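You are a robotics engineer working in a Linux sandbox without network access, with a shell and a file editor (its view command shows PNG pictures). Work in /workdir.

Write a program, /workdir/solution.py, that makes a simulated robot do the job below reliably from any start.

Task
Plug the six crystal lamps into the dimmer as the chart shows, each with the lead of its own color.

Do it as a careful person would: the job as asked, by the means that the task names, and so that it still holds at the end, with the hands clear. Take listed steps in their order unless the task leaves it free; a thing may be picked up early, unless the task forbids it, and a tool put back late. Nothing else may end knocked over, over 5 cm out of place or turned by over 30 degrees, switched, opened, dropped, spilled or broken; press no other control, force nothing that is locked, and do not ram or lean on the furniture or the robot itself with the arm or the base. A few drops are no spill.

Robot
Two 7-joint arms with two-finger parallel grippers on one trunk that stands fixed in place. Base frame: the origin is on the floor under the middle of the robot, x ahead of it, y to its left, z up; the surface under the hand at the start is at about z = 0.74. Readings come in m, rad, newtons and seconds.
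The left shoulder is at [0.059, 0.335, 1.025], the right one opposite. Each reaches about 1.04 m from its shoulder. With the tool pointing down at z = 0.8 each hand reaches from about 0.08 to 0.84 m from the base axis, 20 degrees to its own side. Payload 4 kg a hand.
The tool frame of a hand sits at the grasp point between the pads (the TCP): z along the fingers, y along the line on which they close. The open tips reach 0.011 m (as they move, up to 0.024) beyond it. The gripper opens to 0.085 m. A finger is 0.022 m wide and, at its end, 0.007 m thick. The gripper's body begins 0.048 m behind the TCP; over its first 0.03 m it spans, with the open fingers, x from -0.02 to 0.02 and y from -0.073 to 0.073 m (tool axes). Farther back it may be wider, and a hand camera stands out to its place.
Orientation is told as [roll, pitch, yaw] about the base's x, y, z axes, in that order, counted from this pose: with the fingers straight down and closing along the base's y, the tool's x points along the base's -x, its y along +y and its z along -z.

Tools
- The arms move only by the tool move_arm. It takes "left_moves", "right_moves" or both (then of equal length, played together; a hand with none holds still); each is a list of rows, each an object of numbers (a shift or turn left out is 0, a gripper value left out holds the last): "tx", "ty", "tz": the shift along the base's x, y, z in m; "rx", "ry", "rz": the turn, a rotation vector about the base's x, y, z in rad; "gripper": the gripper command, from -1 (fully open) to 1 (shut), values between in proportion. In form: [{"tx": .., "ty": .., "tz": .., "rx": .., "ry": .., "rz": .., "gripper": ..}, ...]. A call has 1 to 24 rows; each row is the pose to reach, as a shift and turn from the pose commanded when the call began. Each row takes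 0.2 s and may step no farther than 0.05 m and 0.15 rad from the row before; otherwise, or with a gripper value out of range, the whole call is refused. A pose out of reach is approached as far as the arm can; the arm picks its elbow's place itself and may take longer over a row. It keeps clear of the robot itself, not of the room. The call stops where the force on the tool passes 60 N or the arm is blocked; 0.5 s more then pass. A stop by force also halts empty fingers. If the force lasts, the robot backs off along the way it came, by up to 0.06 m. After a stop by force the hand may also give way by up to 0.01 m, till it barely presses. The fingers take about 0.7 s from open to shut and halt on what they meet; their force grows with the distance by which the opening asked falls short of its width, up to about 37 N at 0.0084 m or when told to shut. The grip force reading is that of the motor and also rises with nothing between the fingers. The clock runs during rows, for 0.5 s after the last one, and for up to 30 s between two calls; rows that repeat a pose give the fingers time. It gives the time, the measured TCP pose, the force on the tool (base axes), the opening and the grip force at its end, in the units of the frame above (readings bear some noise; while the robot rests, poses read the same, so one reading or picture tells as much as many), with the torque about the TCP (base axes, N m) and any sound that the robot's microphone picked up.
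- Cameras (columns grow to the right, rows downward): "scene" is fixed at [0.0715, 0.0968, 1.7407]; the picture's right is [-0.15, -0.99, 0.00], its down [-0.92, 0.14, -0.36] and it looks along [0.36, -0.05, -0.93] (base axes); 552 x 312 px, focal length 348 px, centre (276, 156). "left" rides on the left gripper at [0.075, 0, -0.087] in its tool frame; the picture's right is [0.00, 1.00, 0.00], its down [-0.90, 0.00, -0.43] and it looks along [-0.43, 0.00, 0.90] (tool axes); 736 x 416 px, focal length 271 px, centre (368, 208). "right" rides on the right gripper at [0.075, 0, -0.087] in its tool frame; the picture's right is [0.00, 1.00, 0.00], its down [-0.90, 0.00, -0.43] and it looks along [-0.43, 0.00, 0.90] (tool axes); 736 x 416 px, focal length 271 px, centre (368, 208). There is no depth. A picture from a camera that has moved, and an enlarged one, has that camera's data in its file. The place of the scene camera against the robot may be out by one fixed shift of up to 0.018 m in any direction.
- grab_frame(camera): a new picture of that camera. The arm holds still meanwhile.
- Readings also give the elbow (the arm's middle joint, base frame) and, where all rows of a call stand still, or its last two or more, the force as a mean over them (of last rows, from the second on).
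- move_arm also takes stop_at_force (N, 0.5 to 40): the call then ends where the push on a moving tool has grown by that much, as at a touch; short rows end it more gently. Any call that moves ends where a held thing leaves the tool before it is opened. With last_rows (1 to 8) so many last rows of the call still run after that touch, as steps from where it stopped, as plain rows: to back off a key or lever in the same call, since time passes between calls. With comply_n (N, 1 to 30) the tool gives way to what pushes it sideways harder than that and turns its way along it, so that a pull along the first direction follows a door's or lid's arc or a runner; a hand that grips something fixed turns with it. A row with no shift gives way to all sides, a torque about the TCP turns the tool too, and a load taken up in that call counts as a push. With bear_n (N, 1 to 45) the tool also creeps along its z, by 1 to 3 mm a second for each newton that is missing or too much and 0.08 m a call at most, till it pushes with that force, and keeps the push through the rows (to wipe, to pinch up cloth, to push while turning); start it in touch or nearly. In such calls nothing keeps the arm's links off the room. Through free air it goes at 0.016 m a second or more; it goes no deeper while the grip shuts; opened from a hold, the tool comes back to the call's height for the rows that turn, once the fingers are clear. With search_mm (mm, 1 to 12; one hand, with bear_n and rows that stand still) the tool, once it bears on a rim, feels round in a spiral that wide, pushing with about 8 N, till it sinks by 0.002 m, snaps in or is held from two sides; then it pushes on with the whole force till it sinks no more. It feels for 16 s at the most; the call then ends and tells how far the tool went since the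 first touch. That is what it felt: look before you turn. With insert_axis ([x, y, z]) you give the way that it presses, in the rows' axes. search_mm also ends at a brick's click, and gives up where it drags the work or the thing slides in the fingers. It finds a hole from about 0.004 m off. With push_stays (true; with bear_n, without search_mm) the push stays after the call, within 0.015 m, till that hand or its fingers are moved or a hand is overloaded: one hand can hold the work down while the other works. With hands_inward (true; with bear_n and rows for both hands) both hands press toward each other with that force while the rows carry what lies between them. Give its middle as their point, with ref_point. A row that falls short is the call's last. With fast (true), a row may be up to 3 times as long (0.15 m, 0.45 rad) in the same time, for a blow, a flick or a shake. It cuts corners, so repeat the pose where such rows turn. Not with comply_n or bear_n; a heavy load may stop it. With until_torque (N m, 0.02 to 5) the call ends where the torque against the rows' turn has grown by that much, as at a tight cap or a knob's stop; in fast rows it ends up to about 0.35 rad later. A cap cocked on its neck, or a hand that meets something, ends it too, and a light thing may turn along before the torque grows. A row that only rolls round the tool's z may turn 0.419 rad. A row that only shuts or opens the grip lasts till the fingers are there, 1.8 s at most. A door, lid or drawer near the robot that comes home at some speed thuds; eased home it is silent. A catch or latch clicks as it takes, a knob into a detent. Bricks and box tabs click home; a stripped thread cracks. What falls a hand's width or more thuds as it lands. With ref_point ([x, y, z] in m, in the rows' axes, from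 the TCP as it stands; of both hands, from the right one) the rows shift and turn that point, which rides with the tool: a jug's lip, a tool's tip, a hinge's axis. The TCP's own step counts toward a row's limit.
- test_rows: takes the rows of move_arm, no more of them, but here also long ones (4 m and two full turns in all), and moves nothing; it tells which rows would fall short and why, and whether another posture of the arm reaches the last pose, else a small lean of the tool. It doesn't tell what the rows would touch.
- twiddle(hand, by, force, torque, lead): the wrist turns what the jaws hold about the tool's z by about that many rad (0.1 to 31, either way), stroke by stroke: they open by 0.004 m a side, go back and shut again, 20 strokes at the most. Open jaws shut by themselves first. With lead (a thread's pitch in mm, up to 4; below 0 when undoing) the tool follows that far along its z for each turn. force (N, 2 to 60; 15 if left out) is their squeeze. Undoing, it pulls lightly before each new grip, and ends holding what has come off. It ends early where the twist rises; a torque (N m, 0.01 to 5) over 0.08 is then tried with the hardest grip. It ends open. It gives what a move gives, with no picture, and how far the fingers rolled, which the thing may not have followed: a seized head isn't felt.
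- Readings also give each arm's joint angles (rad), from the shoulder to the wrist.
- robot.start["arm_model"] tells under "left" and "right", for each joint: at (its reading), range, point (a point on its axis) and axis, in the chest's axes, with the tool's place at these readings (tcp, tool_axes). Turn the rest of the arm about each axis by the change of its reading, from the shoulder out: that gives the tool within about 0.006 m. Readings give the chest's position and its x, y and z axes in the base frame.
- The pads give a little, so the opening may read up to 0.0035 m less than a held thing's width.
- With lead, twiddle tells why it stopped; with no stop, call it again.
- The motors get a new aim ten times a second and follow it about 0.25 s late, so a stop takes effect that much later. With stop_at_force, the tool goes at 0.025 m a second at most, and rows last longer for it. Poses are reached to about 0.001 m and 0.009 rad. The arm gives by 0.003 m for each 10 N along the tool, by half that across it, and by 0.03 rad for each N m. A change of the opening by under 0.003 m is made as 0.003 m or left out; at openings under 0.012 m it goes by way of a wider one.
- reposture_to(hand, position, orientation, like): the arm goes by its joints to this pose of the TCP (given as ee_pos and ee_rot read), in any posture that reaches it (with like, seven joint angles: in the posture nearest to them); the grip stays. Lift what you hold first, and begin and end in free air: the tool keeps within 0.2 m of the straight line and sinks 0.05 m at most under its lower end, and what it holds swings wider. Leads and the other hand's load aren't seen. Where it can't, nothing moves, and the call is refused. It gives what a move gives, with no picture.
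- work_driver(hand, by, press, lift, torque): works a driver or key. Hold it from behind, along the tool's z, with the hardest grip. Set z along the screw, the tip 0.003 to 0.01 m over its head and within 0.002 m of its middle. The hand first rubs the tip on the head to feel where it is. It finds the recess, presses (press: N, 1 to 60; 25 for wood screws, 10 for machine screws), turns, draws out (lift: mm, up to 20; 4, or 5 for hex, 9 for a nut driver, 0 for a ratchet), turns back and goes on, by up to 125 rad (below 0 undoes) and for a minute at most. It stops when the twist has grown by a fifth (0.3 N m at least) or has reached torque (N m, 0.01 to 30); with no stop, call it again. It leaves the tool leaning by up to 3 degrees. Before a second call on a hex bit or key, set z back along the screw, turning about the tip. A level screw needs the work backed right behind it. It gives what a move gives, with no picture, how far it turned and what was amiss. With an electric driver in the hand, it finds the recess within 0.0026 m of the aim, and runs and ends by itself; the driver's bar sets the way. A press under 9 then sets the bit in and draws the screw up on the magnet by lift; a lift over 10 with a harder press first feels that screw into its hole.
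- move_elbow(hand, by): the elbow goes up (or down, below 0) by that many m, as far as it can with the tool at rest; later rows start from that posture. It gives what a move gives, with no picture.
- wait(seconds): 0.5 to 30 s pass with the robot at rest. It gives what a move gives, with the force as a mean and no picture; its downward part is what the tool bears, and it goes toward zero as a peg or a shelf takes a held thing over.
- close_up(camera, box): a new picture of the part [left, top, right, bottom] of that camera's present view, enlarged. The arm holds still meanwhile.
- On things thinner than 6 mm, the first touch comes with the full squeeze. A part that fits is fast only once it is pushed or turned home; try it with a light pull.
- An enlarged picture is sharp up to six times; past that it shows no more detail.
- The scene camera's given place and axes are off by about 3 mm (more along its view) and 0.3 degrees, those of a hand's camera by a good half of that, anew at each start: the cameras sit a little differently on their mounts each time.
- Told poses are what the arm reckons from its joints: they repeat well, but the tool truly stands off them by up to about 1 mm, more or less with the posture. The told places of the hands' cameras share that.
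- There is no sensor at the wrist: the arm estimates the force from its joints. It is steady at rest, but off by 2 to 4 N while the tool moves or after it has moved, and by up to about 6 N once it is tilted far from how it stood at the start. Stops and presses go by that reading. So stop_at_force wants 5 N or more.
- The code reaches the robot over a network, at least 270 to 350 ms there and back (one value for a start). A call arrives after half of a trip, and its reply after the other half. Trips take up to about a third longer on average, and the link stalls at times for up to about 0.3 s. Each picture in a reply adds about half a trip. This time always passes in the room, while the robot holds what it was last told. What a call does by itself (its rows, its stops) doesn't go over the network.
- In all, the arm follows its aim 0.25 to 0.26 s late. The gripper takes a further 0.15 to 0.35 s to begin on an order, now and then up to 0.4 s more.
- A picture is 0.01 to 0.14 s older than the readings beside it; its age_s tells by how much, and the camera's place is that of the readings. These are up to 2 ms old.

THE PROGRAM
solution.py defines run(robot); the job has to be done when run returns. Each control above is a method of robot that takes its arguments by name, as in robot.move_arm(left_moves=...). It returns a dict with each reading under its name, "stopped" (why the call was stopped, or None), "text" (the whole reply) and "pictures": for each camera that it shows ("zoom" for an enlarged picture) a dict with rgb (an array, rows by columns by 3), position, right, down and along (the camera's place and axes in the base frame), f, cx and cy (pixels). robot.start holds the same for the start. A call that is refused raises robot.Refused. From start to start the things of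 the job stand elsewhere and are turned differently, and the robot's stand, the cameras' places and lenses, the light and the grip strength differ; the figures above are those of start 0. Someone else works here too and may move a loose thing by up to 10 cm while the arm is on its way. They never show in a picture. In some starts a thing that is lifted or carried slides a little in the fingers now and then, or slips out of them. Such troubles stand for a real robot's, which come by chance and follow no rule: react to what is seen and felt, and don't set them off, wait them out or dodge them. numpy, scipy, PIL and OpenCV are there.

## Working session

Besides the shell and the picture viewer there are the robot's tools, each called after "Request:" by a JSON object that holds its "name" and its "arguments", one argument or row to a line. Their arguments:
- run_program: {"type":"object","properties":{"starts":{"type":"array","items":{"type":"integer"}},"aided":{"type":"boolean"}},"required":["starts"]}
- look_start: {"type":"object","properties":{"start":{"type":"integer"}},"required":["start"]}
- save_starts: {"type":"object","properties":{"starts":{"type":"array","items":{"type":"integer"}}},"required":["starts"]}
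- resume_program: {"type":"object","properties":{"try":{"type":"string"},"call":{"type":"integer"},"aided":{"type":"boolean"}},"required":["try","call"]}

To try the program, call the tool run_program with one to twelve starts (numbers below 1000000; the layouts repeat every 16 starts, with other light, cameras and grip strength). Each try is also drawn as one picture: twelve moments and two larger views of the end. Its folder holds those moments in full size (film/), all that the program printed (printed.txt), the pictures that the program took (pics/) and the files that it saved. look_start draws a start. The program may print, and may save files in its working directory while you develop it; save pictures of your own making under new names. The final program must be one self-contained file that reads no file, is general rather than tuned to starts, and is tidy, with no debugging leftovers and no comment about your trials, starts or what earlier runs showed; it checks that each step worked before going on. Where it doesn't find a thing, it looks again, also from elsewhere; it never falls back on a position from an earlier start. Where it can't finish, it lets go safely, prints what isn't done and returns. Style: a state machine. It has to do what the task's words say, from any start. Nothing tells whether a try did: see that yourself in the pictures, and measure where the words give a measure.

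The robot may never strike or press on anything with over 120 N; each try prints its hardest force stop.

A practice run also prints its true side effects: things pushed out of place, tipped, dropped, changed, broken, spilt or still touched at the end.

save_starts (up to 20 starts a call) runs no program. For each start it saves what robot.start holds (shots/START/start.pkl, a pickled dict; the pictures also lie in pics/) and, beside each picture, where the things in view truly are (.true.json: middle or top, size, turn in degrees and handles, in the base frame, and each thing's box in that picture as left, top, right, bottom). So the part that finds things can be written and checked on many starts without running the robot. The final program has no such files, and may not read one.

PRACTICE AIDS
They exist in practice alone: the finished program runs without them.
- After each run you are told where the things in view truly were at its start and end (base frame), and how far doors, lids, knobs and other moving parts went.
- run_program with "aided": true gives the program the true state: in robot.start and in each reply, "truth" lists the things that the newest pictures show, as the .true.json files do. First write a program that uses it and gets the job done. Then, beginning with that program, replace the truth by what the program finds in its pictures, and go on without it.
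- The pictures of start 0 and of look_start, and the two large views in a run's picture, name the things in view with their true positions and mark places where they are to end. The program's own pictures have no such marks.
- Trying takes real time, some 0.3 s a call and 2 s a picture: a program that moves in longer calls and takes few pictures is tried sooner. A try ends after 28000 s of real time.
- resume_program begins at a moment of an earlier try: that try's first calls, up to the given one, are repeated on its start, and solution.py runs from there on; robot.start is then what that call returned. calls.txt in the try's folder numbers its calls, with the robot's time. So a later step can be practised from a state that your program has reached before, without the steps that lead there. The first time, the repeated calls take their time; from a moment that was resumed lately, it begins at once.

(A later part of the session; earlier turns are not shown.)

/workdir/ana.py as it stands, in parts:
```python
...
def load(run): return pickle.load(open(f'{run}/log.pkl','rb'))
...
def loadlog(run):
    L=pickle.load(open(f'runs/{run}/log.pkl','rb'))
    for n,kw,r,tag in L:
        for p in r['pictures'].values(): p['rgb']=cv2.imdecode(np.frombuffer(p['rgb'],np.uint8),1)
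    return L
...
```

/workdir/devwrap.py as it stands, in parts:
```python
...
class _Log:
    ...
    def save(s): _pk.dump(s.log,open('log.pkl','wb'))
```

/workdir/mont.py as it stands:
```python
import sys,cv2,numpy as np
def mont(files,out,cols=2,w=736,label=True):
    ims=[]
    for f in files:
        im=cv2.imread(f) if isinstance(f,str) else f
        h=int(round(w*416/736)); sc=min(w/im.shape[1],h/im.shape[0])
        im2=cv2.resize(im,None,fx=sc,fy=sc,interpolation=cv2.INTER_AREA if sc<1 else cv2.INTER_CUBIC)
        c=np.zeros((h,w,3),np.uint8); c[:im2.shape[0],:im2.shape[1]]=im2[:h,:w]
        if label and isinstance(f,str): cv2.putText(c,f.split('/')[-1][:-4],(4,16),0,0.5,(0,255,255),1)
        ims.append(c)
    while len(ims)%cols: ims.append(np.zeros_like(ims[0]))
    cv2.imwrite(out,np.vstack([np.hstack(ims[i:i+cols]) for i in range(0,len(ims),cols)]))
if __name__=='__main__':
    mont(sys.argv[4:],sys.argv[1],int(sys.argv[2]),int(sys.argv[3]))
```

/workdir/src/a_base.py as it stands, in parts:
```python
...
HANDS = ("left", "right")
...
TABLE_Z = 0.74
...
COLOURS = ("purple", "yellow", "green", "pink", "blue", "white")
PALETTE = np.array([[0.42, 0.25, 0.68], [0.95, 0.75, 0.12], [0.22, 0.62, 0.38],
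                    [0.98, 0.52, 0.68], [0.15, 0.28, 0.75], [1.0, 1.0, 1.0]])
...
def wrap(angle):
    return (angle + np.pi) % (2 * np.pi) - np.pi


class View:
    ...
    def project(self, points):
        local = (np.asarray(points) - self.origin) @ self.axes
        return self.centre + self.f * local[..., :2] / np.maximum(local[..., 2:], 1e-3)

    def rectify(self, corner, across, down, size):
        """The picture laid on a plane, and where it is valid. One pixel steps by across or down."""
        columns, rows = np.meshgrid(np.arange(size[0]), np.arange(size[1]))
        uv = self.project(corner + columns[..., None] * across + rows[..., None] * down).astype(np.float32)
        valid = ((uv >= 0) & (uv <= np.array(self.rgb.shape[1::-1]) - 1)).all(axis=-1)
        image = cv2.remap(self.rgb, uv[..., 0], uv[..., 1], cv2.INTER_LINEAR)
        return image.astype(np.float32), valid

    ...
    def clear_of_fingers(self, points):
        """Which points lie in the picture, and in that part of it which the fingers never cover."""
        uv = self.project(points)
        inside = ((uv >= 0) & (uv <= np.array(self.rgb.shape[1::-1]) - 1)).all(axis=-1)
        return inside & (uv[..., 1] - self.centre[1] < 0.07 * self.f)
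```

View /workdir/v/a.png

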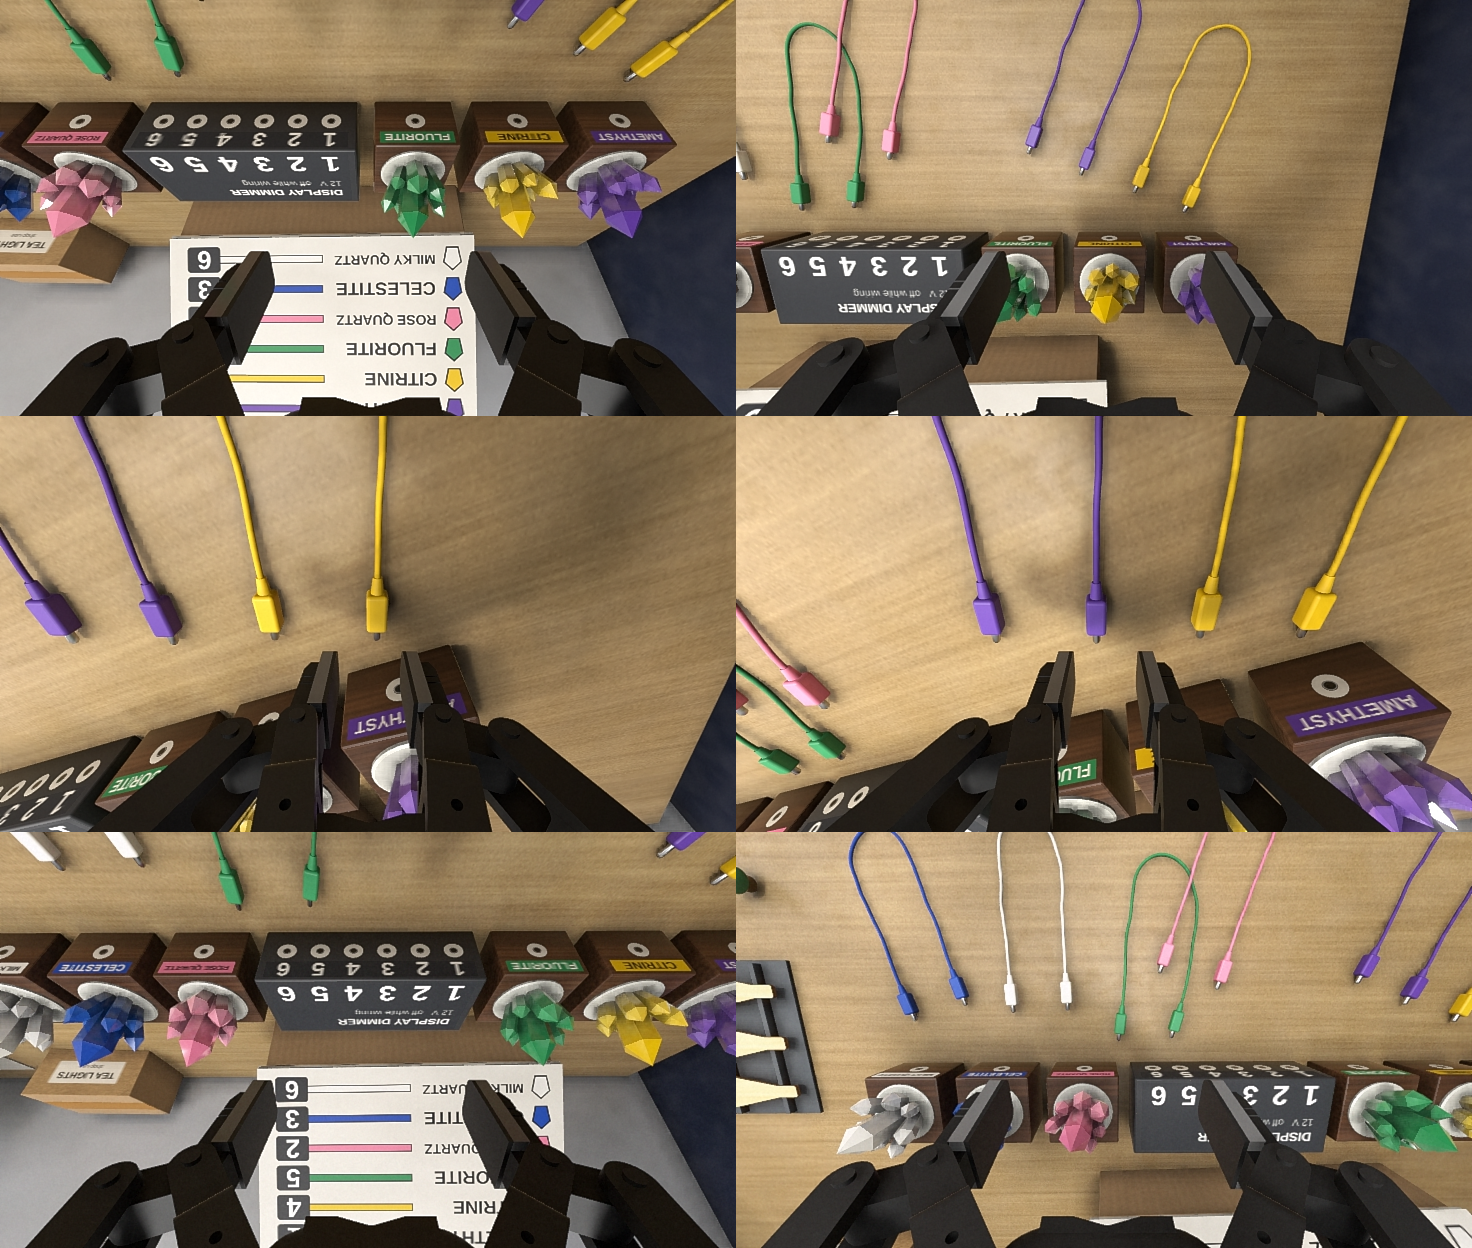

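```bash
cd /workdir && python3 - <<'EOF'
s=open('src/a_base.py').read()
s=s.replace('''    def rectify(self,''','''    def rays(self):
        """The unit direction of every pixel."""
        rows, columns = np.indices(self.rgb.shape[:2])
        local = np.dstack([columns - self.centre[0], rows - self.centre[1], np.full(rows.shape, self.f)])
        return (local / np.linalg.norm(local, axis=2, keepdims=True)) @ self.axes.T

    def rectify(self,''')
open('src/a_base.py','w').write(s)
EOF
cat > src/d_plugs.py <<'EOF'


BODY_HALF = np.array([0.013, 0.0065, 0.0065])
PLUG_PARTS = ((0.0, BODY_HALF), (-0.018, np.array([0.005, 0.003, 0.003])), (-0.027, np.array([0.005, 0.0018, 0.0018])))
LYING_Z = TABLE_Z + BODY_HALF[2]
# Each lead's colour against the wood: log red/green, log blue/green and half the log brightness.
LEAD_SHADES = np.array([[0.15, 0.85, -0.11], [0.04, -1.0, -0.08], [-0.70, -0.10, -0.08],
                        [0.23, 0.38, 0.14], [-0.52, 1.05, -0.2], [-0.14, 0.24, 0.22]])


def box_gap(origin, rays, half):
    """How far each ray from that origin passes outside a box around zero; below zero where it hits the box."""
    size = np.abs(rays)
    reach = np.roll(half, 1) * np.roll(size, -1, axis=1) + np.roll(half, -1) * np.roll(size, 1, axis=1)
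    return ((np.abs(np.cross(origin, rays)) - reach) / np.sqrt(1.000001 - size ** 2)).max(axis=1)


def plug_axes(yaw, droop=0.0):
    return Rotation.from_euler("yz", [droop, yaw]).as_matrix()


class LeadView(View):
    """A view in which every pixel knows the lead colour that it is nearest to, and how strongly it shows it."""

    def __init__(self, picture, mount, face_x):
        super().__init__(picture, mount)
        self.directions = self.rays()
        depth = (TABLE_Z - self.origin[2]) / np.minimum(self.directions[..., 2], -1e-3)
        spots = self.origin + depth[..., None] * self.directions
        table = (spots[..., 0] > 0.2) & (spots[..., 0] < face_x) & (np.abs(spots[..., 1]) < 0.5)
        table &= self.clear_of_fingers(spots)
        red, green, blue = np.moveaxis(np.log(cv2.GaussianBlur(self.rgb.astype(np.float32), (0, 0), 0.6) + 8), -1, 0)
        shade = np.dstack([red - green, blue - green, (red + green + blue) / 6])
        shade -= np.median(shade[table], axis=0)
        wood = (table & (np.linalg.norm(shade[..., :2], axis=2) < 0.12)).astype(np.float32)
        blurred = cv2.GaussianBlur(cv2.resize(np.dstack([shade * wood[..., None], wood]), None, fx=0.25, fy=0.25,
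                                              interpolation=cv2.INTER_AREA), (0, 0), 5)
        shade -= cv2.resize(blurred[..., :3] / (blurred[..., 3:] + 0.01), wood.shape[::-1])
        lengths = (LEAD_SHADES ** 2).sum(axis=1)
        along = shade @ LEAD_SHADES.T
        part = np.clip(along / lengths, 0, 1.5)
        self.label = np.argmin(part * (part * lengths - 2 * along), axis=2)
        hue = LEAD_SHADES[self.label, :2]
        self.strength = np.clip((shade[..., :2] * hue).sum(axis=2) / (hue ** 2).sum(axis=2), 0, 1).astype(np.float32)

    def share(self, colour):
        """How much of each pixel is of that colour, and how much of another lead's."""
        level = np.clip((self.strength - 0.2) / 0.55, 0, 1)
        own = self.label == COLOURS.index(colour)
        return level * own, level * ~own

    def sample(self, image, points):
        uv = self.project(points)
        return map_coordinates(image, [uv[..., 1], uv[..., 0]], order=1)

    def outline(self, colour, centre):
        """A function that compares a plug's outline at a pose near that centre with the picture."""
        own, other = self.share(colour)
        offset = centre - self.origin
        distance = np.linalg.norm(offset)
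        near = self.directions @ (offset / distance) > np.cos(0.034 / distance)
        rays, own, open_to_view = self.directions[near], own[near], 1 - other[near]
        softness = max(0.0005, 0.6 * distance / self.f)

        def compare(position, axes):
            origin, local = (self.origin - position) @ axes, rays @ axes
            gap = np.min([box_gap(origin - ahead * X, local, half) for ahead, half in PLUG_PARTS], axis=0)
            model = 0.5 - 0.5 * np.tanh(gap / (2 * softness))
            counted = open_to_view * (gap < 0.004)
            return (model - own) * open_to_view, (np.square(model - own) * counted).sum() / max(model @ counted, 1.0)
        return compare

    def plugs(self, colour, face_x):
        """The loose plugs of that colour, best first, each as (misfit, centre, yaw)."""
        step = 0.001
        grid = np.stack(np.meshgrid(np.arange(0.17, face_x - 0.012, step), np.arange(-0.62, 0.62, step),
                                    [LYING_Z], indexing="ij"), axis=-1)[:, :, 0]
        own = self.sample(self.share(colour)[0], grid) * self.clear_of_fingers(grid)
        thick = cv2.GaussianBlur(own, (0, 0), 0.005 / step)
        found = []
        for row, column in np.argwhere((thick > 0.5) & (thick == cv2.dilate(thick, np.ones((21, 21), np.uint8)))):
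            centre = grid[row, column]
            compare = self.outline(colour, centre)

            def misses(pose):
                return compare(np.array([pose[0], pose[1], LYING_Z]), plug_axes(pose[2]))[0]
            rough = min(np.arange(12) * np.pi / 12, key=lambda yaw: np.square(misses([*centre[:2], yaw])).sum())
            fit = min((least_squares(misses, [*centre[:2], yaw], x_scale=[0.001, 0.001, 0.07], max_nfev=12)
                       for yaw in (rough, rough - np.pi)), key=lambda result: result.cost)
            centre, yaw = np.array([*fit.x[:2], LYING_Z]), wrap(fit.x[2])
            found.append((compare(centre, plug_axes(yaw))[1], centre, yaw))
        return sorted(found, key=lambda plug: plug[0])
EOF
cat > t_plugs.py <<'EOF'
import glob,time,pickle,os
exec(''.join(open(f).read() for f in sorted(glob.glob('src/[abcd]_*.py'))))
from ana import loadlog
from mont import mont
np.set_printoptions(precision=1,suppress=True,linewidth=200)
ims=[];E={'over':[],'near':[]}
for s in (16,1,2,3,20,5,6,7):
    L=[(tag,list(r['pictures'].values())[0],r.get('truth')) for n,kw,r,tag in loadlog(f'009_start{s}') if tag]
    f=f'runs/009_start{s}/cal.pkl'
    if not os.path.exists(f): continue
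    so,mo=pickle.load(open(f,'rb')); F=so[:,0].mean()
    for tag,p,T in L:
        if tag[1] not in E: continue
        t=time.time(); v=LeadView(p,mo[tag[0]],F); t1=time.time()-t
        if tag[1]=='over': ims.append(((PALETTE[v.label]*np.clip((v.strength-.2)/.55,0,1)[...,None])*255).astype(np.uint8)[:,:,::-1])
        for c in COLOURS:
            TT=[x for x in T if x['name']==c+' plug']
            P=v.plugs(c,F)
            for m,ce,yaw in P:
                d=[np.linalg.norm(ce[:2]-x['centre'][:2]) for x in TT]
                if d and min(d)<0.02:
                    x=TT[np.argmin(d)]; e=np.r_[(ce[:2]-x['centre'][:2])*1000,np.degrees(wrap(yaw-np.radians(x['yaw']+90))),m*100]; E[tag[1]].append(e)
                    if np.abs(e[:2]).max()>2.5 or abs(e[2])>6 or m>0.12: print(s,tag,c,e,v.project(ce))
                elif c!='blue' or m>0.12: print(s,tag,c,'extra',ce*1000,round(m,2),v.project(ce))
            for x in TT:
                if v.clear_of_fingers(np.array(x['centre'])+np.array([[.02,.02,0],[-.02,-.02,0],[.02,-.02,0],[-.02,.02,0]])).all() and not any(np.linalg.norm(ce[:2]-x['centre'][:2])<0.02 for m,ce,yaw in P): print(s,tag,c,'MISSED',x['centre'])
print(t1,time.time()-t)
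for k,e in E.items(): print(k,len(e),np.median(e,0),np.percentile(np.abs(e),90,axis=0))
mont(ims[:8],'v/a.png',2,736)
EOF
python3 t_plugs.py
```

```text
16 ('left', 'over') purple extra [225.8  88.  746.5] 0.29 [265.8  -7.8]
16 ('left', 'over') purple extra [233.4 157.5 746.5] 0.32 [329.7  -0. ]
16 ('left', 'over') pink [ 0.4 -1.4 -1.4 13.2] [234.2 205.1]
16 ('left', 'over') blue extra [237.8 549.  746.5] 0.18 [686.8   4.1]
16 ('left', 'over') blue extra [237.2 508.6 746.5] 0.2 [650.    3.6]
16 ('left', 'over') blue extra [377.7 618.2 746.5] 0.21 [717.5 135.9]
16 ('left', 'over') blue extra [241.4 586.5 746.5] 0.21 [720.2   7.8]
16 ('left', 'over') blue extra [449.4 601.4 746.5] 0.21 [689.4 195.2]
16 ('left', 'over') blue extra [334.1 601.3 746.5] 0.22 [712.5  97.3]
16 ('left', 'over') white [ 1.8 -4.3 -7.3 31.3] [ 83.3 133.4]
16 ('left', 'over') white [  1.1  -6.3 -10.   32.6] [ 31.3 148.1]
16 ('left', 'near') blue extra [398.1 603.  746.5] 0.29 [712.1 213.1]
16 ('left', 'near') pink [ 0.2 -1.3 -0.5 14.1] [258.9 194.6]
16 ('right', 'over') purple extra [232.3  88.5 746.5] 0.27 [631.5   0.5]
16 ('right', 'over') purple extra [231.5 156.5 746.5] 0.29 [693.3  -0.3]
16 ('right', 'over') purple extra [315.1 137.6 746.5] 0.44 [660.3  80.8]
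16 ('right', 'over') green extra [ 326.7 -580.1  746.5] 0.4 [46.9 90.8]
16 ('right', 'over') white extra [ 450.2 -622.4  746.5] 0.2 [ 35.6 194.7]
16 ('right', 'near') white [  -7.9  -14.2 -165.4   34.6] [ 12.1 140.5]
16 ('right', 'near') white [ -0.    0.8 -27.9  27.4] [168.5  -1.1]
16 ('right', 'near') white [  2.8  -5.7 -10.5  36.6] [66.2 83. ]
16 ('right', 'near') purple [-7.4  3.9 -0.8 29.3] [645.1 229.5]
16 ('right', 'near') purple extra [311.2  72.8 746.5] 0.51 [717.4 188. ]
16 ('right', 'near') white [ 1.4 -1.9 -2.6 18.8] [264.7 196.5]<string>:281: RuntimeWarning: invalid value encountered in sqrt
Traceback (most recent call last):
  File "/workdir/t_plugs.py", line 18, in <module>
    P=v.plugs(c,F)
  File "<string>", line 354, in plugs
  File "<string>", line 354, in <genexpr>
ValueError: Residuals are not finite in the initial point.
```

```bash
cd /workdir && python3 - <<'EOF'
s=open('src/a_base.py').read()
s=s.replace('''        return (local / np.linalg.norm(local, axis=2, keepdims=True)) @ self.axes.T
''','''        rays = local @ self.axes.T
        return rays / np.linalg.norm(rays, axis=2, keepdims=True)
''')
open('src/a_base.py','w').write(s)
EOF
python3 t_plugs.py | grep -v extra | tail -40
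```

```text
20 ('right', 'over') purple [-3.4 -3.4  0.1  9.3] [671.8 225. ]
20 ('right', 'over') green [-2.5 -1.4  0.3  6.5] [434.3 218.3]
20 ('right', 'over') green [-2.8 -1.8  1.   7.8] [484.5 196.2]
20 ('right', 'over') pink [-3.2 -2.7  0.3 10. ] [592.2 207.6]
20 ('right', 'over') white [-2.7 -1.  -0.   7.3] [404.9 212. ]
20 ('right', 'over') white [-2.7 -1.5  0.7  7.9] [350.8 214.4]
20 ('right', 'near') green [-2.9 -1.7 -0.1  6.5] [368.7 191.3]
20 ('right', 'near') green [-1.8 -0.6 -1.  12. ] [262.2 191.5]
20 ('right', 'near') white [-1.6 -0.9 -2.1 20. ] [199.9 156.9]
20 ('right', 'near') white [-1.2 -1.2 -2.4 25.9] [ 64.3 110.9]
20 ('right', 'near') green [-2.5 -1.2 -0.   7.4] [423.8 203.9]
20 ('right', 'near') pink [  -1.1   -1.2 -173.1    7.8] [742.3 191.9]
20 ('right', 'near') pink [-3.  -3.1  0.1 12.2] [619.3 232.9]
20 ('right', 'near') white [-2.6 -0.6 -0.2  8.6] [366.4 192.7]
20 ('right', 'near') white [-0.9 -1.7 -2.4 23.1] [258.6 197.8]
6 ('left', 'over') pink [-0.1 -1.5 -1.1 14.9] [211.9 213.5]
6 ('left', 'over') white [ 0.2 -5.4 -6.8 31.3] [ 92.5 140. ]
6 ('left', 'over') white [-0.4 -6.4 -8.4 34. ] [ 34.5 118. ]
6 ('left', 'near') pink [ 0.  -1.1 -1.  15.2] [ 31.1 181.5]
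6 ('left', 'near') pink [-0.3 -0.9 -0.8 15.7] [149.3 229.4]
6 ('left', 'near') pink [ 0.  -1.1 -1.2 16.3] [263.6 198.4]
6 ('right', 'over') yellow [-3.1 -0.   2.6 11.6] [738.5 209.1]
6 ('right', 'over') pink [-6.3  3.3  0.4 22.1] [575.3 232.5]
6 ('right', 'near') white [ -0.6  -8.  148.5  46.2] [ 94.1 167. ]
6 ('right', 'near') green [-0.4 -0.9 -1.4 12.2] [263.8 194.8]
6 ('right', 'near') pink [-7.5  3.7 -0.4 34.2] [587.5 233.5]
6 ('right', 'near') white [ 0.7 -2.5 -2.8 19.3] [260.8 195.4]
7 ('left', 'over') pink [-1.  -2.3 -1.5 12.9] [250.5 190.1]
7 ('left', 'over') white [ -11.4  -15.1 -163.2   29.9] [  2.5 155.4]
7 ('left', 'over') white [ 0.1 -5.6 -7.9 32.8] [ 65.8 155. ]
7 ('left', 'near') pink [ 0.2 -1.9 -0.6 15.8] [ 26.3 205. ]
7 ('left', 'near') yellow [-3.5 -2.6  0.4 12.7] [475.2 235.6]
7 ('left', 'near') green [-6.3  0.4  0.8 30.3] [186.7 233.8]
7 ('left', 'near') pink [-0.7 -1.1 -0.8 16.2] [256.4 196.1]
7 ('left', 'near') white [ 1.  -3.8 -4.8 37. ] [ 57.1 118.8]
7 ('right', 'near') white [ 0.4 -2.6 -4.3 28.3] [194.8 118.5]
7 ('right', 'near') white [ 0.3 -4.  -6.5 36.4] [ 92.6 151.4]
0.12573599815368652 1.4591143131256104
over 103 [-0.6 -0.9 -0.2  8.3] [ 2.1  3.2  5.3 27. ]
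near 153 [-0.5 -0.9 -0.1  8.9] [ 2.1  2.5  2.5 23.7]
```

View /workdir/v/a.png

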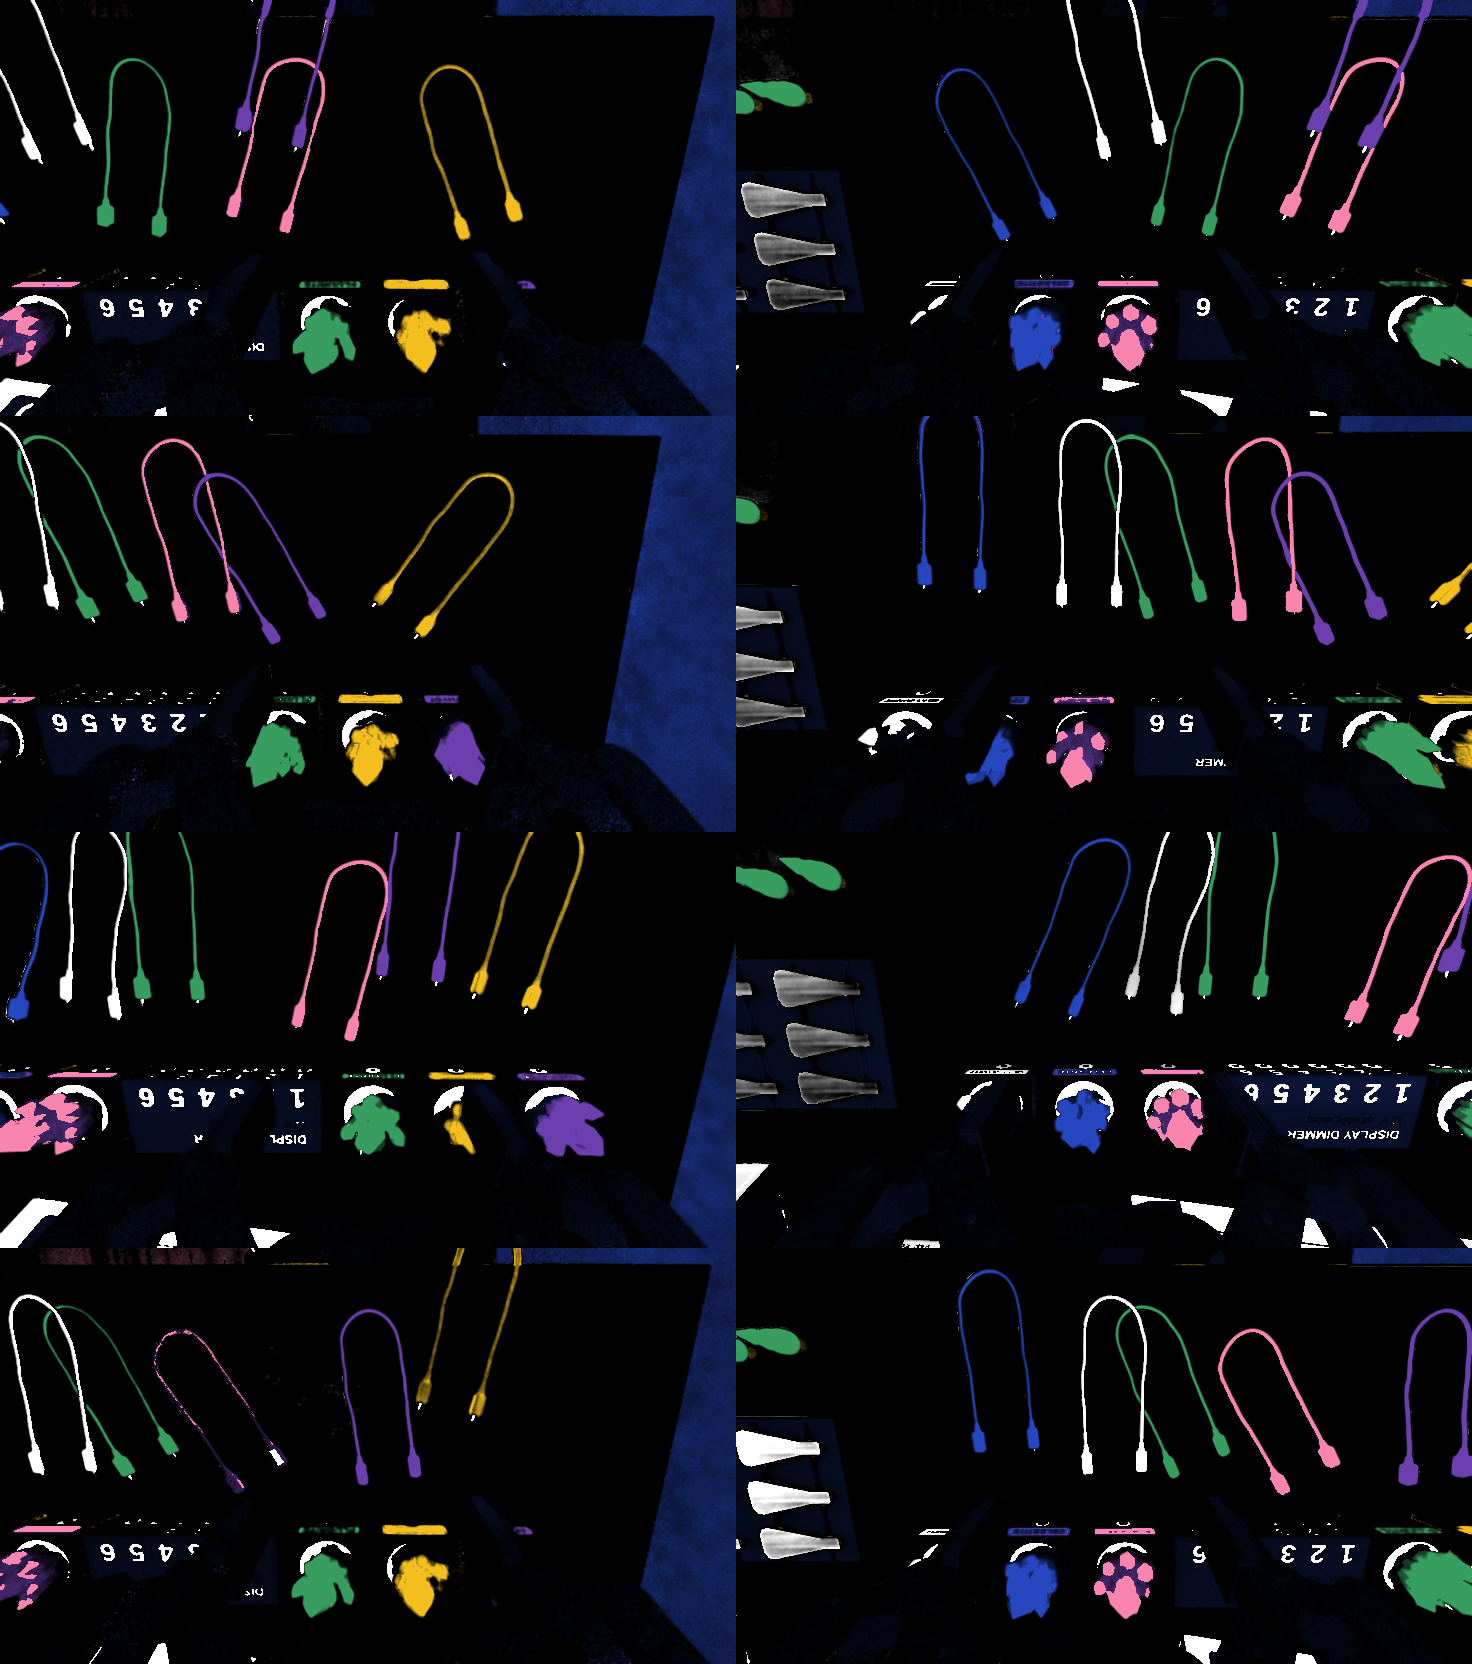

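```bash
cd /workdir && cat > t.py <<'EOF'
import glob,time,pickle,os
exec(''.join(open(f).read() for f in sorted(glob.glob('src/[abcd]_*.py'))))
from ana import loadlog
from mont import mont
np.set_printoptions(precision=2,suppress=True,linewidth=200)
ims=[]
for s in (16,2,3,20,6,7):
    L=[(tag,list(r['pictures'].values())[0],r.get('truth')) for n,kw,r,tag in loadlog(f'009_start{s}') if tag]
    so,mo=pickle.load(open(f'runs/009_start{s}/cal.pkl','rb')); F=so[:,0].mean()
    for hand in HANDS:
        out={}
        for tag,p,T in L:
            if tag[1] not in('near','over') or tag[0]!=hand: continue
            v=LeadView(p,mo[hand],F)
            for x in T:
                if 'plug' not in x['name'] or not v.clear_of_fingers(np.array(x['centre'])): continue
                ax=plug_axes(np.radians(x['yaw']+90)); g=box_gap((v.origin-x['centre'])@ax,v.directions.reshape(-1,3)@ax,BODY_HALF).reshape(v.label.shape)
                if (g<-0.002).sum()<30: continue
                w=np.median(v.rgb[(g>0.008)&(g<0.02)],0); px=v.rgb[g<-0.002].astype(float); o=np.argsort(px.sum(1)); n=len(o)
                out.setdefault(x['name'][:-5],[]).append(np.r_[w,px[o[:n//5]].mean(0)/w,px[o[-n//2:]].mean(0)/w])
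        for c in ('pink','white','purple','yellow'):
            if c in out and (c in('pink','white') or s==20): m=np.median(out[c],0); print(s,hand[0],c,m[:3].astype(int),m[3:6],m[6:])
    if s==20: ims=[p['rgb'][:,:,::-1] for tag,p,T in L if tag[0]=='left' and tag[1] in('over','near')]
mont(ims[:2],'v/a.png',2,736)
EOF
python3 t.py
```

```text
16 l pink [183 156 118] [0.76 0.48 0.71] [1.39 1.09 1.73]
16 l white [197 170 132] [0.62 0.67 0.71] [1.27 1.46 1.87]
16 r pink [147 106  68] [1.13 0.72 1.22] [1.48 1.12 1.91]
16 r white [158 117  78] [0.93 1.04 1.28] [1.36 1.56 2.01]
2 l pink [200 170 124] [0.58 0.34 0.48] [1.27 1.1  1.74]
2 l white [194 168 127] [0.61 0.64 0.67] [1.06 1.19 1.5 ]
2 r pink [172 138  95] [1.06 0.66 1.1 ] [1.44 1.12 1.86]
2 r white [155 127  89] [1.29 1.5  2.04] [1.49 1.72 2.29]
3 l pink [163 141 105] [1.06 0.71 1.14] [1.49 1.12 1.84]
3 l white [180 158 116] [0.71 0.74 0.84] [1.36 1.58 2.14]
3 r pink [146 144 111] [1.11 0.71 1.19] [1.46 1.11 1.86]
3 r white [134 133 105] [1.22 1.42 1.76] [1.45 1.71 2.28]
20 l pink [215 171 118] [0.83 0.55 0.82] [1.19 1.13 1.85]
20 l white [247 201 144] [0.72 0.78 0.87] [1.03 1.26 1.75]
20 l purple [198 159 112] [0.62 0.52 1.42] [0.78 0.67 1.88]
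20 l yellow [202 162 111] [1.11 1.14 0.39] [1.27 1.46 0.69]
20 r pink [174 144  98] [1.1  0.71 1.2 ] [1.44 1.09 1.84]
20 r white [178 150 106] [1.03 1.16 1.5 ] [1.4  1.65 2.38]
20 r purple [157 129  86] [0.47 0.36 1.13] [0.71 0.58 1.82]
6 l pink [167 148 112] [0.59 0.31 0.43] [1.35 1.11 1.79]
6 l white [174 160 126] [0.59 0.62 0.67] [1.21 1.38 1.78]
6 r pink [181 149 101] [1.16 0.75 1.24] [1.41 1.1  1.85]
6 r white [207 176 126] [1.22 1.4  1.79] [1.23 1.45 1.96]
7 l pink [166 143 101] [0.71 0.49 0.66] [1.39 1.08 1.8 ]
7 l white [189 167 125] [0.66 0.68 0.73] [1.26 1.45 1.91]
7 r pink [163 135  90] [1.1  0.69 1.19] [1.47 1.1  1.9 ]
7 r white [156 134  97] [1.2  1.38 1.79] [1.5  1.72 2.28]
```

View /workdir/v/a.png

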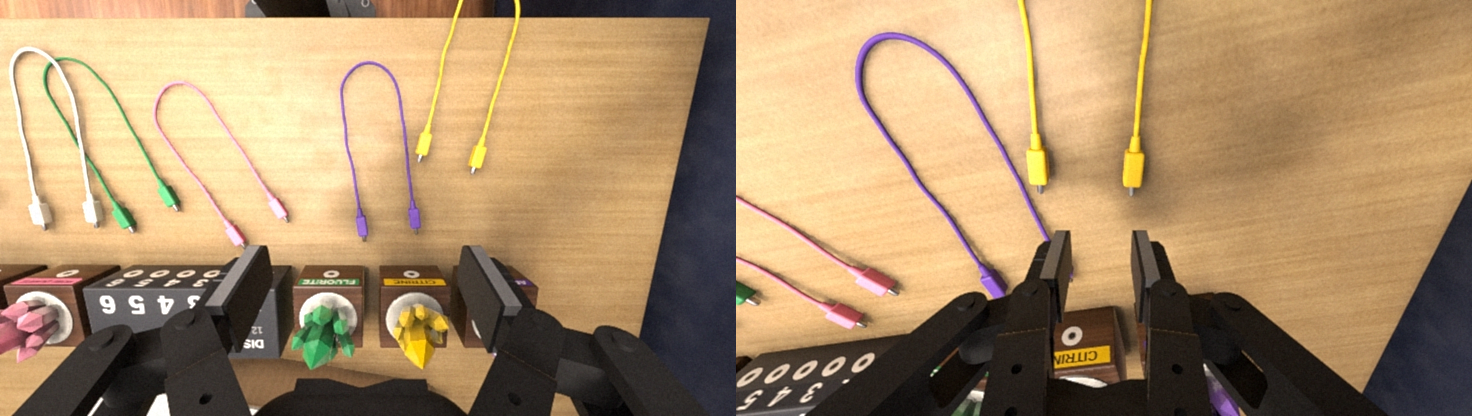

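```bash
cd /workdir && python3 - <<'EOF'
s=open('src/d_plugs.py').read()
a=s.index("# Each lead's colour against"); b=s.index("def box_gap")
s=s[:a]+'''# What may lie on the table: its name, its colour as a multiple of the wood's, and how dimly or brightly it may be lit.
MATERIALS = (("purple", (0.71, 0.58, 1.80), (0.45, 0.7, 1.0, 1.25)),
             ("yellow", (1.35, 1.35, 0.45), (0.45, 0.7, 1.0, 1.25)),
             ("green", (0.50, 1.15, 1.05), (0.45, 0.7, 1.0, 1.25)),
             ("pink", (1.45, 1.08, 1.80), (0.45, 0.7, 1.0, 1.25)),
             ("blue", (0.30, 0.53, 1.63), (0.45, 0.7, 1.0, 1.25)),
             ("white", (1.45, 1.68, 2.20), (0.7, 1.0, 1.25)),
             ("grey", (1.45, 1.68, 2.20), (0.07, 0.12, 0.2, 0.3, 0.42)),
             ("wood", (1.0, 1.0, 1.0), (0.25, 0.45, 0.7, 1.0, 1.2)))


def shade(rgb):
    """Picture colours as two log ratios of hue and half the log brightness."""
    red, green, blue = np.moveaxis(np.log(np.minimum(rgb, 255).astype(np.float32) + 8), -1, 0)
    return np.stack([red - green, blue - green, (red + green + blue) / 6], axis=-1)


def weighted_blur(image, weight, sigma):
    return cv2.GaussianBlur(image * weight[..., None], (0, 0), sigma) / (
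        cv2.GaussianBlur(weight, (0, 0), sigma)[..., None] + 1e-3 * np.median(weight) + 1e-9)


'''+s[b:]
a=s.index("        red, green, blue = np.moveaxis(np.log(cv2.Gau"); b=s.index("    def sample")
s=s[:a]+'''        wood = np.median(self.rgb[table], axis=0)
        seen = shade(cv2.GaussianBlur(self.rgb, (0, 0), 0.6)) - shade(wood)
        bare = table & (np.linalg.norm(seen[..., :2], axis=2) < 0.12)
        seen -= cv2.resize(weighted_blur(seen[::4, ::4], bare[::4, ::4] + np.float32(1e-6), 5), bare.shape[::-1])
        core = weighted_blur(seen, np.square(np.square(seen[..., :2]).sum(axis=2)), 1.0)
        kinds = np.array([i for i, (_, _, lights) in enumerate(MATERIALS) for _ in lights])
        known = shade(np.array([wood * ratio * light for _, ratio, lights in MATERIALS for light in lights]))
        known -= shade(wood)
        self.label = kinds[np.argmax(core @ known.T - 0.5 * np.square(known).sum(axis=1), axis=2)]
        part = (seen * core)[..., :2].sum(axis=2) / (np.square(core[..., :2]).sum(axis=2) + 1e-6)
        self.strength = np.clip(2 * part - 0.6, 0, 1) * (self.label < len(COLOURS))

    def share(self, colour):
        """How much of each pixel is of that colour, and how much of another lead's."""
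        own = self.label == COLOURS.index(colour)
        return self.strength * own, self.strength * ~own

'''+s[b:]
open('src/d_plugs.py','w').write(s)
s=open('t_plugs.py').read()
s=s.replace("((PALETTE[v.label]*np.clip((v.strength-.2)/.55,0,1)[...,None])*255)","((PALETTE[np.minimum(v.label,5)]*v.strength[...,None])*255)")
s=s.replace("if np.abs(e[:2]).max()>2.5 or abs(e[2])>6 or m>0.12:","if (np.abs(e[:2]).max()>4 or abs(e[2])>6 or m>0.15) and 60<v.project(ce)[0]<676 and 20<v.project(ce)[1]<215:")
s=s.replace("elif c!='blue' or m>0.12:","elif (c!='blue' or ce[1]>0) and m<0.3:")
open('t_plugs.py','w').write(s)
EOF
python3 t_plugs.py
```

```text
16 ('left', 'over') purple extra [221.5  89.7 746.5] 0.19 [267.  -12.4]
16 ('left', 'over') purple [ -5.2   5.5 167.9  28.5] [247.9 114.2]
16 ('left', 'over') purple MISSED [0.377, 0.118, 0.747]
16 ('left', 'over') pink extra [377.8 116.4 746.5] 0.08 [298.7 136. ]
16 ('left', 'over') blue extra [227.2 566.7 746.5] 0.27 [705.4  -6.9]
16 ('left', 'over') white [ 1.4 -3.2 -5.6 25.7] [ 84.2 133.1]
16 ('right', 'over') purple extra [227.9  86.7 746.5] 0.27 [630.6  -3.9]
16 ('right', 'over') purple extra [225.5 157.9 746.5] 0.27 [695.9  -6.4]
16 ('right', 'near') white extra [ 390.1 -227.2  746.5] 0.22 [-32.3 208.3]
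16 ('right', 'near') white [ 2.4 -4.7 -8.7 32.9] [67.4 81.8]
2 ('left', 'near') yellow [-0.1 -0.5  0.4 15.8] [262.6 195.5]
2 ('right', 'over') green extra [ 328.6 -625.8  746.5] 0.1 [ 5.6 94.9]
2 ('right', 'near') white [-0.7 -0.6 -2.1 15.7] [191.9 117.1]
3 ('left', 'over') pink extra [319.3 217.5 746.5] 0.29 [384.2  85.4]
3 ('left', 'over') white [ 0.9 -3.7 -6.9 21.1] [115.6 174.1]
3 ('left', 'over') white [ 0.  -3.5 -6.3 24. ] [ 67.3 156.2]
3 ('left', 'near') white [ 0.2 -2.4 -2.4 18.3] [122.5 197.6]
3 ('right', 'over') green extra [ 281.2 -591.7  746.5] 0.29 [28.  47.4]
20 ('left', 'over') yellow extra [237.4 300.8 746.5] 0.29 [459.    4.2]
20 ('left', 'over') green [-1.6  0.5 -1.6 15.7] [168.  195.4]
20 ('left', 'over') pink [-6.3 -3.2 -1.3 23.2] [275.2 203.8]
20 ('left', 'over') pink extra [ 472.5 -152.1  746.5] 0.29 [ 90.5 211.6]
20 ('left', 'over') white extra [466.9  86.7 746.5] 0.09 [277.8 207.8]
20 ('right', 'over') white extra [ 454.1 -580.   746.5] 0.19 [ 64.  199.6]
20 ('right', 'near') white [-1.7 -0.3 -1.  20. ] [ 66.  110.6]
6 ('left', 'over') white [ 0.1 -4.1 -4.5 26. ] [ 93.6 139.9]
6 ('right', 'over') green extra [ 329.7 -627.6  746.5] 0.12 [ 4.  91.4]
6 ('right', 'over') white [ 0.2 -0.2 -0.5 17.1] [376.5 117.5]
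6 ('right', 'near') white extra [ 358.5 -217.7  746.5] 0.25 [-21.6 190.3]
6 ('right', 'near') white [  0.9 -10.  -15.6  36.9] [ 94.3 170.4]
7 ('left', 'over') purple extra [222.6 101.4 746.5] 0.21 [276.7 -11.3]
7 ('left', 'over') purple MISSED [0.387, 0.185, 0.746]
7 ('left', 'over') purple MISSED [0.393, 0.119, 0.746]
7 ('left', 'over') pink extra [386.5 183.9 746.5] 0.04 [354.4 144.1]
7 ('left', 'over') pink extra [392.4 117.2 746.5] 0.07 [299.1 149.1]
7 ('left', 'over') white [ 0.2 -4.8 -7.8 26.4] [ 66.5 155.1]
7 ('right', 'over') purple extra [225.4 167.  746.5] 0.28 [702.9  -6.3]
7 ('right', 'near') white [ 0.4 -1.9 -3.5 24.1] [196.1 118.4]
7 ('right', 'near') white [-0.1 -2.8 -4.6 30.9] [ 94.1 150.5]
0.15097403526306152 1.3685009479522705
over 102 [-0.6 -0.8 -0.   8.6] [ 2.6  3.2  2.9 21.1]
near 153 [-0.5 -0.8 -0.1  8.6] [ 2.2  2.4  1.7 15.5]
```

View /workdir/v/a.png

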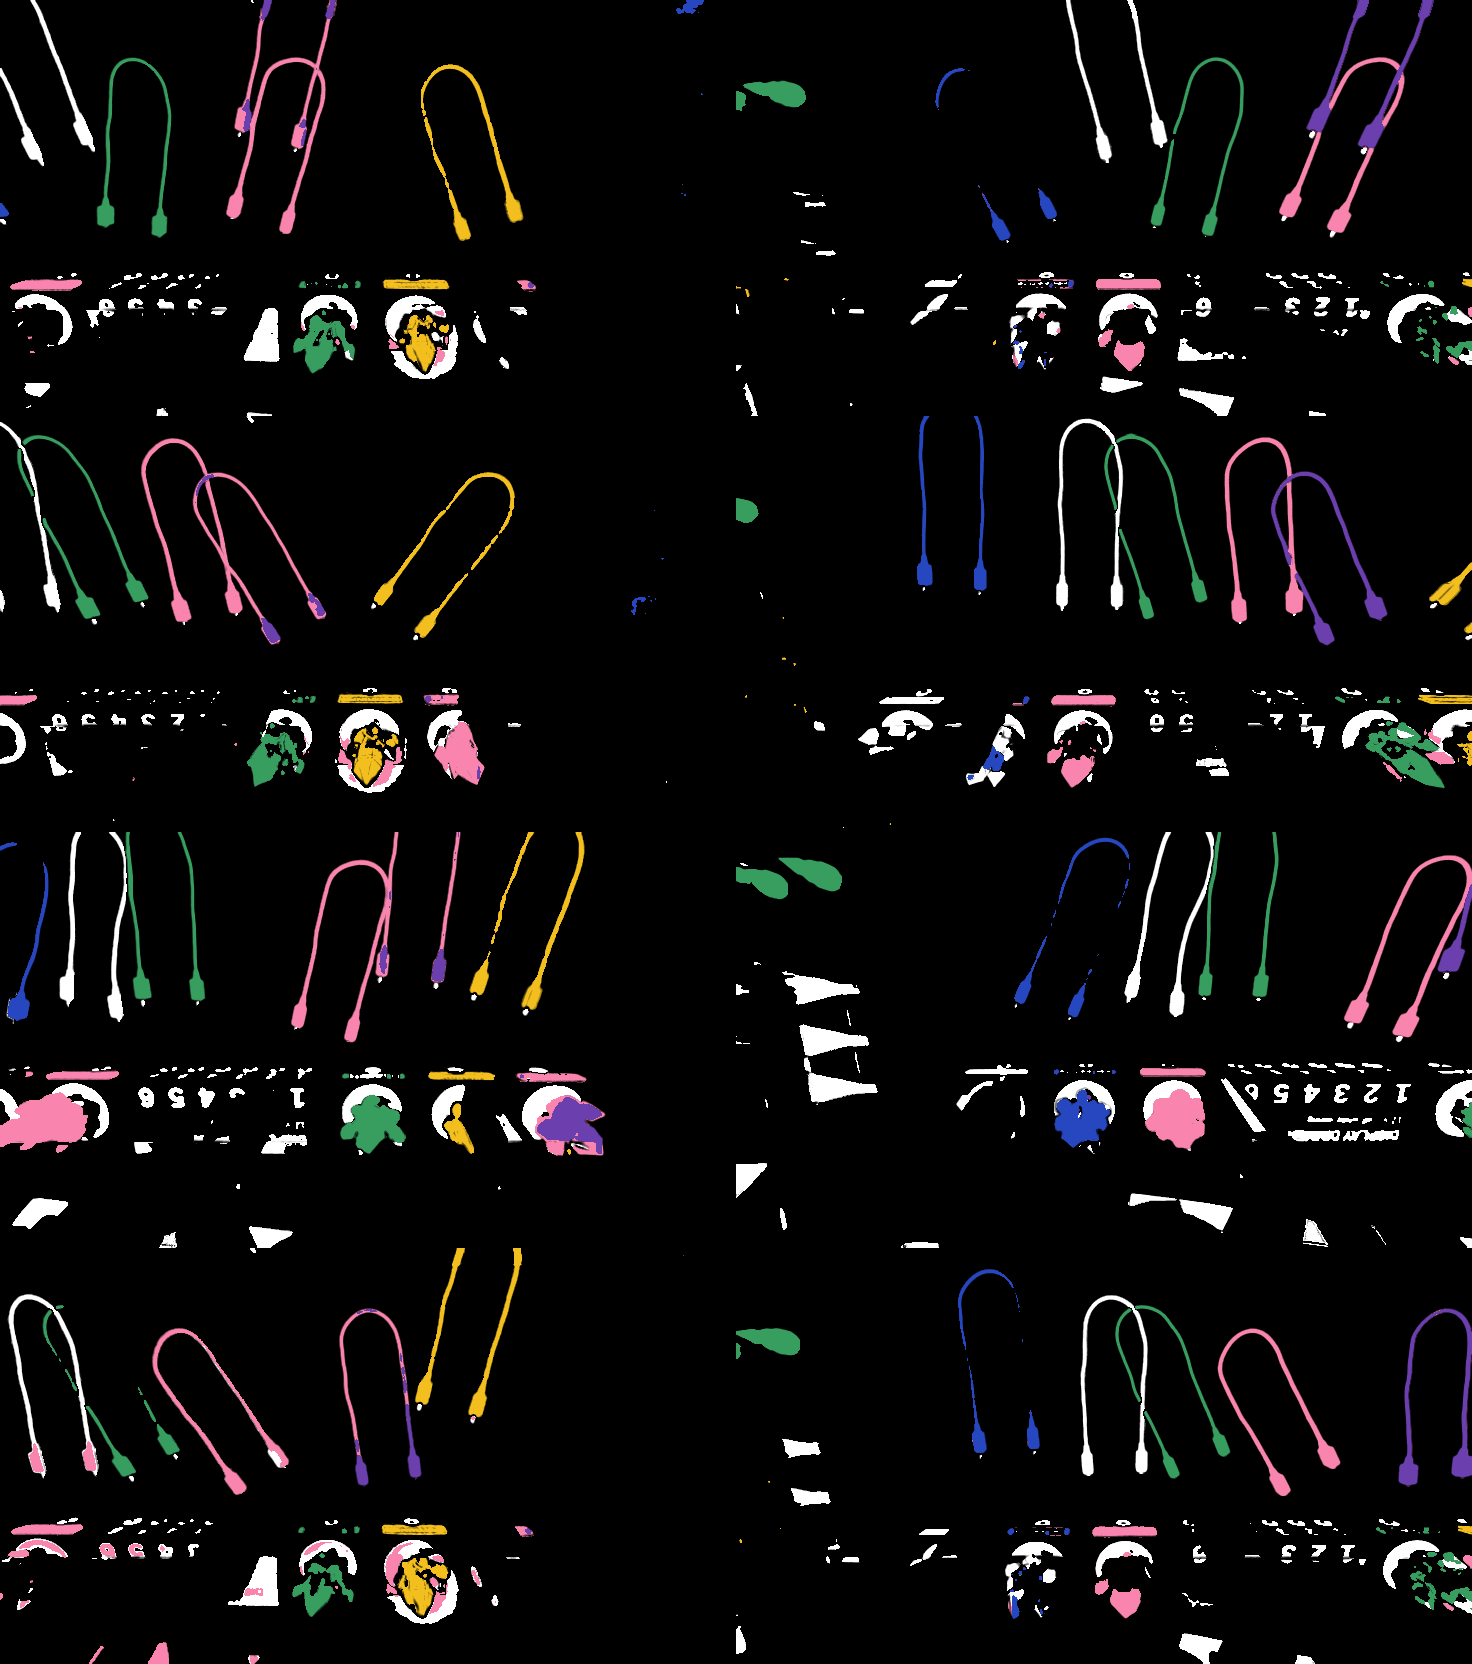

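```bash
cd /workdir && cat > t.py <<'EOF'
import glob,time,pickle,os
exec(''.join(open(f).read() for f in sorted(glob.glob('src/[abcd]_*.py'))))
from ana import loadlog
D=[]
for s in (16,2,3,20,6,7):
    L=[(tag,list(r['pictures'].values())[0],r.get('truth')) for n,kw,r,tag in loadlog(f'009_start{s}') if tag]
    so,mo=pickle.load(open(f'runs/009_start{s}/cal.pkl','rb')); F=so[:,0].mean()
    for tag,p,T in L:
        if tag[1] not in('near','over'): continue
        v=LeadView(p,mo[tag[0]],F)
        T=[x for x in T if 'plug' in x['name'] and 'blue' not in x['name']]+[dict(name='blue plug',centre=c,yaw=np.degrees(y)-90) for m,c,y in v.plugs('blue',F) if m<0.12 and c[1]<0]
        im=cv2.GaussianBlur(v.rgb,(0,0),0.6)
        for x in T:
            if not v.clear_of_fingers(np.array(x['centre'])+[0.015,0,0]): continue
            ax=plug_axes(np.radians(x['yaw']+90)); g=box_gap((v.origin-x['centre'])@ax,v.directions.reshape(-1,3)@ax,BODY_HALF).reshape(v.label.shape)
            if (g<-0.003).sum()<20: continue
            ring=(g>0.008)&(g<0.025)
            w=np.median(im[ring],0); px=im[g<-0.003]; px=px[np.random.choice(len(px),40)]
            for q in px: D.append([COLOURS.index(x['name'][:-5]),s,tag[0]=='left',*w,*q])
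            px=im[ring]; px=px[np.random.choice(len(px),10)]
            for q in px: D.append([6,s,tag[0]=='left',*w,*q])
D=np.array(D,float); np.save('v/cols.npy',D)
f=shade(D[:,6:9])-shade(D[:,3:6]); im=np.full((800,1500,3),40,np.uint8)
P=np.vstack([PALETTE,[[0,1,1]]])
for o,(i,j) in ((0,(0,1)),(750,(2,1))):
    for t in np.arange(-1.5,1.6,.25):
        cv2.line(im,(o+int(450+t*300*(1+(i==2))),0),(o+int(450+t*300*(1+(i==2))),800),(70,70,70)); cv2.line(im,(o,int(400-t*250)),(o+750,int(400-t*250)),(70,70,70))
for o,(i,j) in ((0,(0,1)),(750,(2,1))):
    for k,q in zip(D[:,0].astype(int),f): cv2.circle(im,(o+int(450+q[i]*300*(1+(i==2))),int(400-q[j]*250)),1,(P[k][::-1]*255).tolist(),-1)
cv2.imwrite('v/a.png',im)
EOF
python3 t.py
```

```text
(no output)
```

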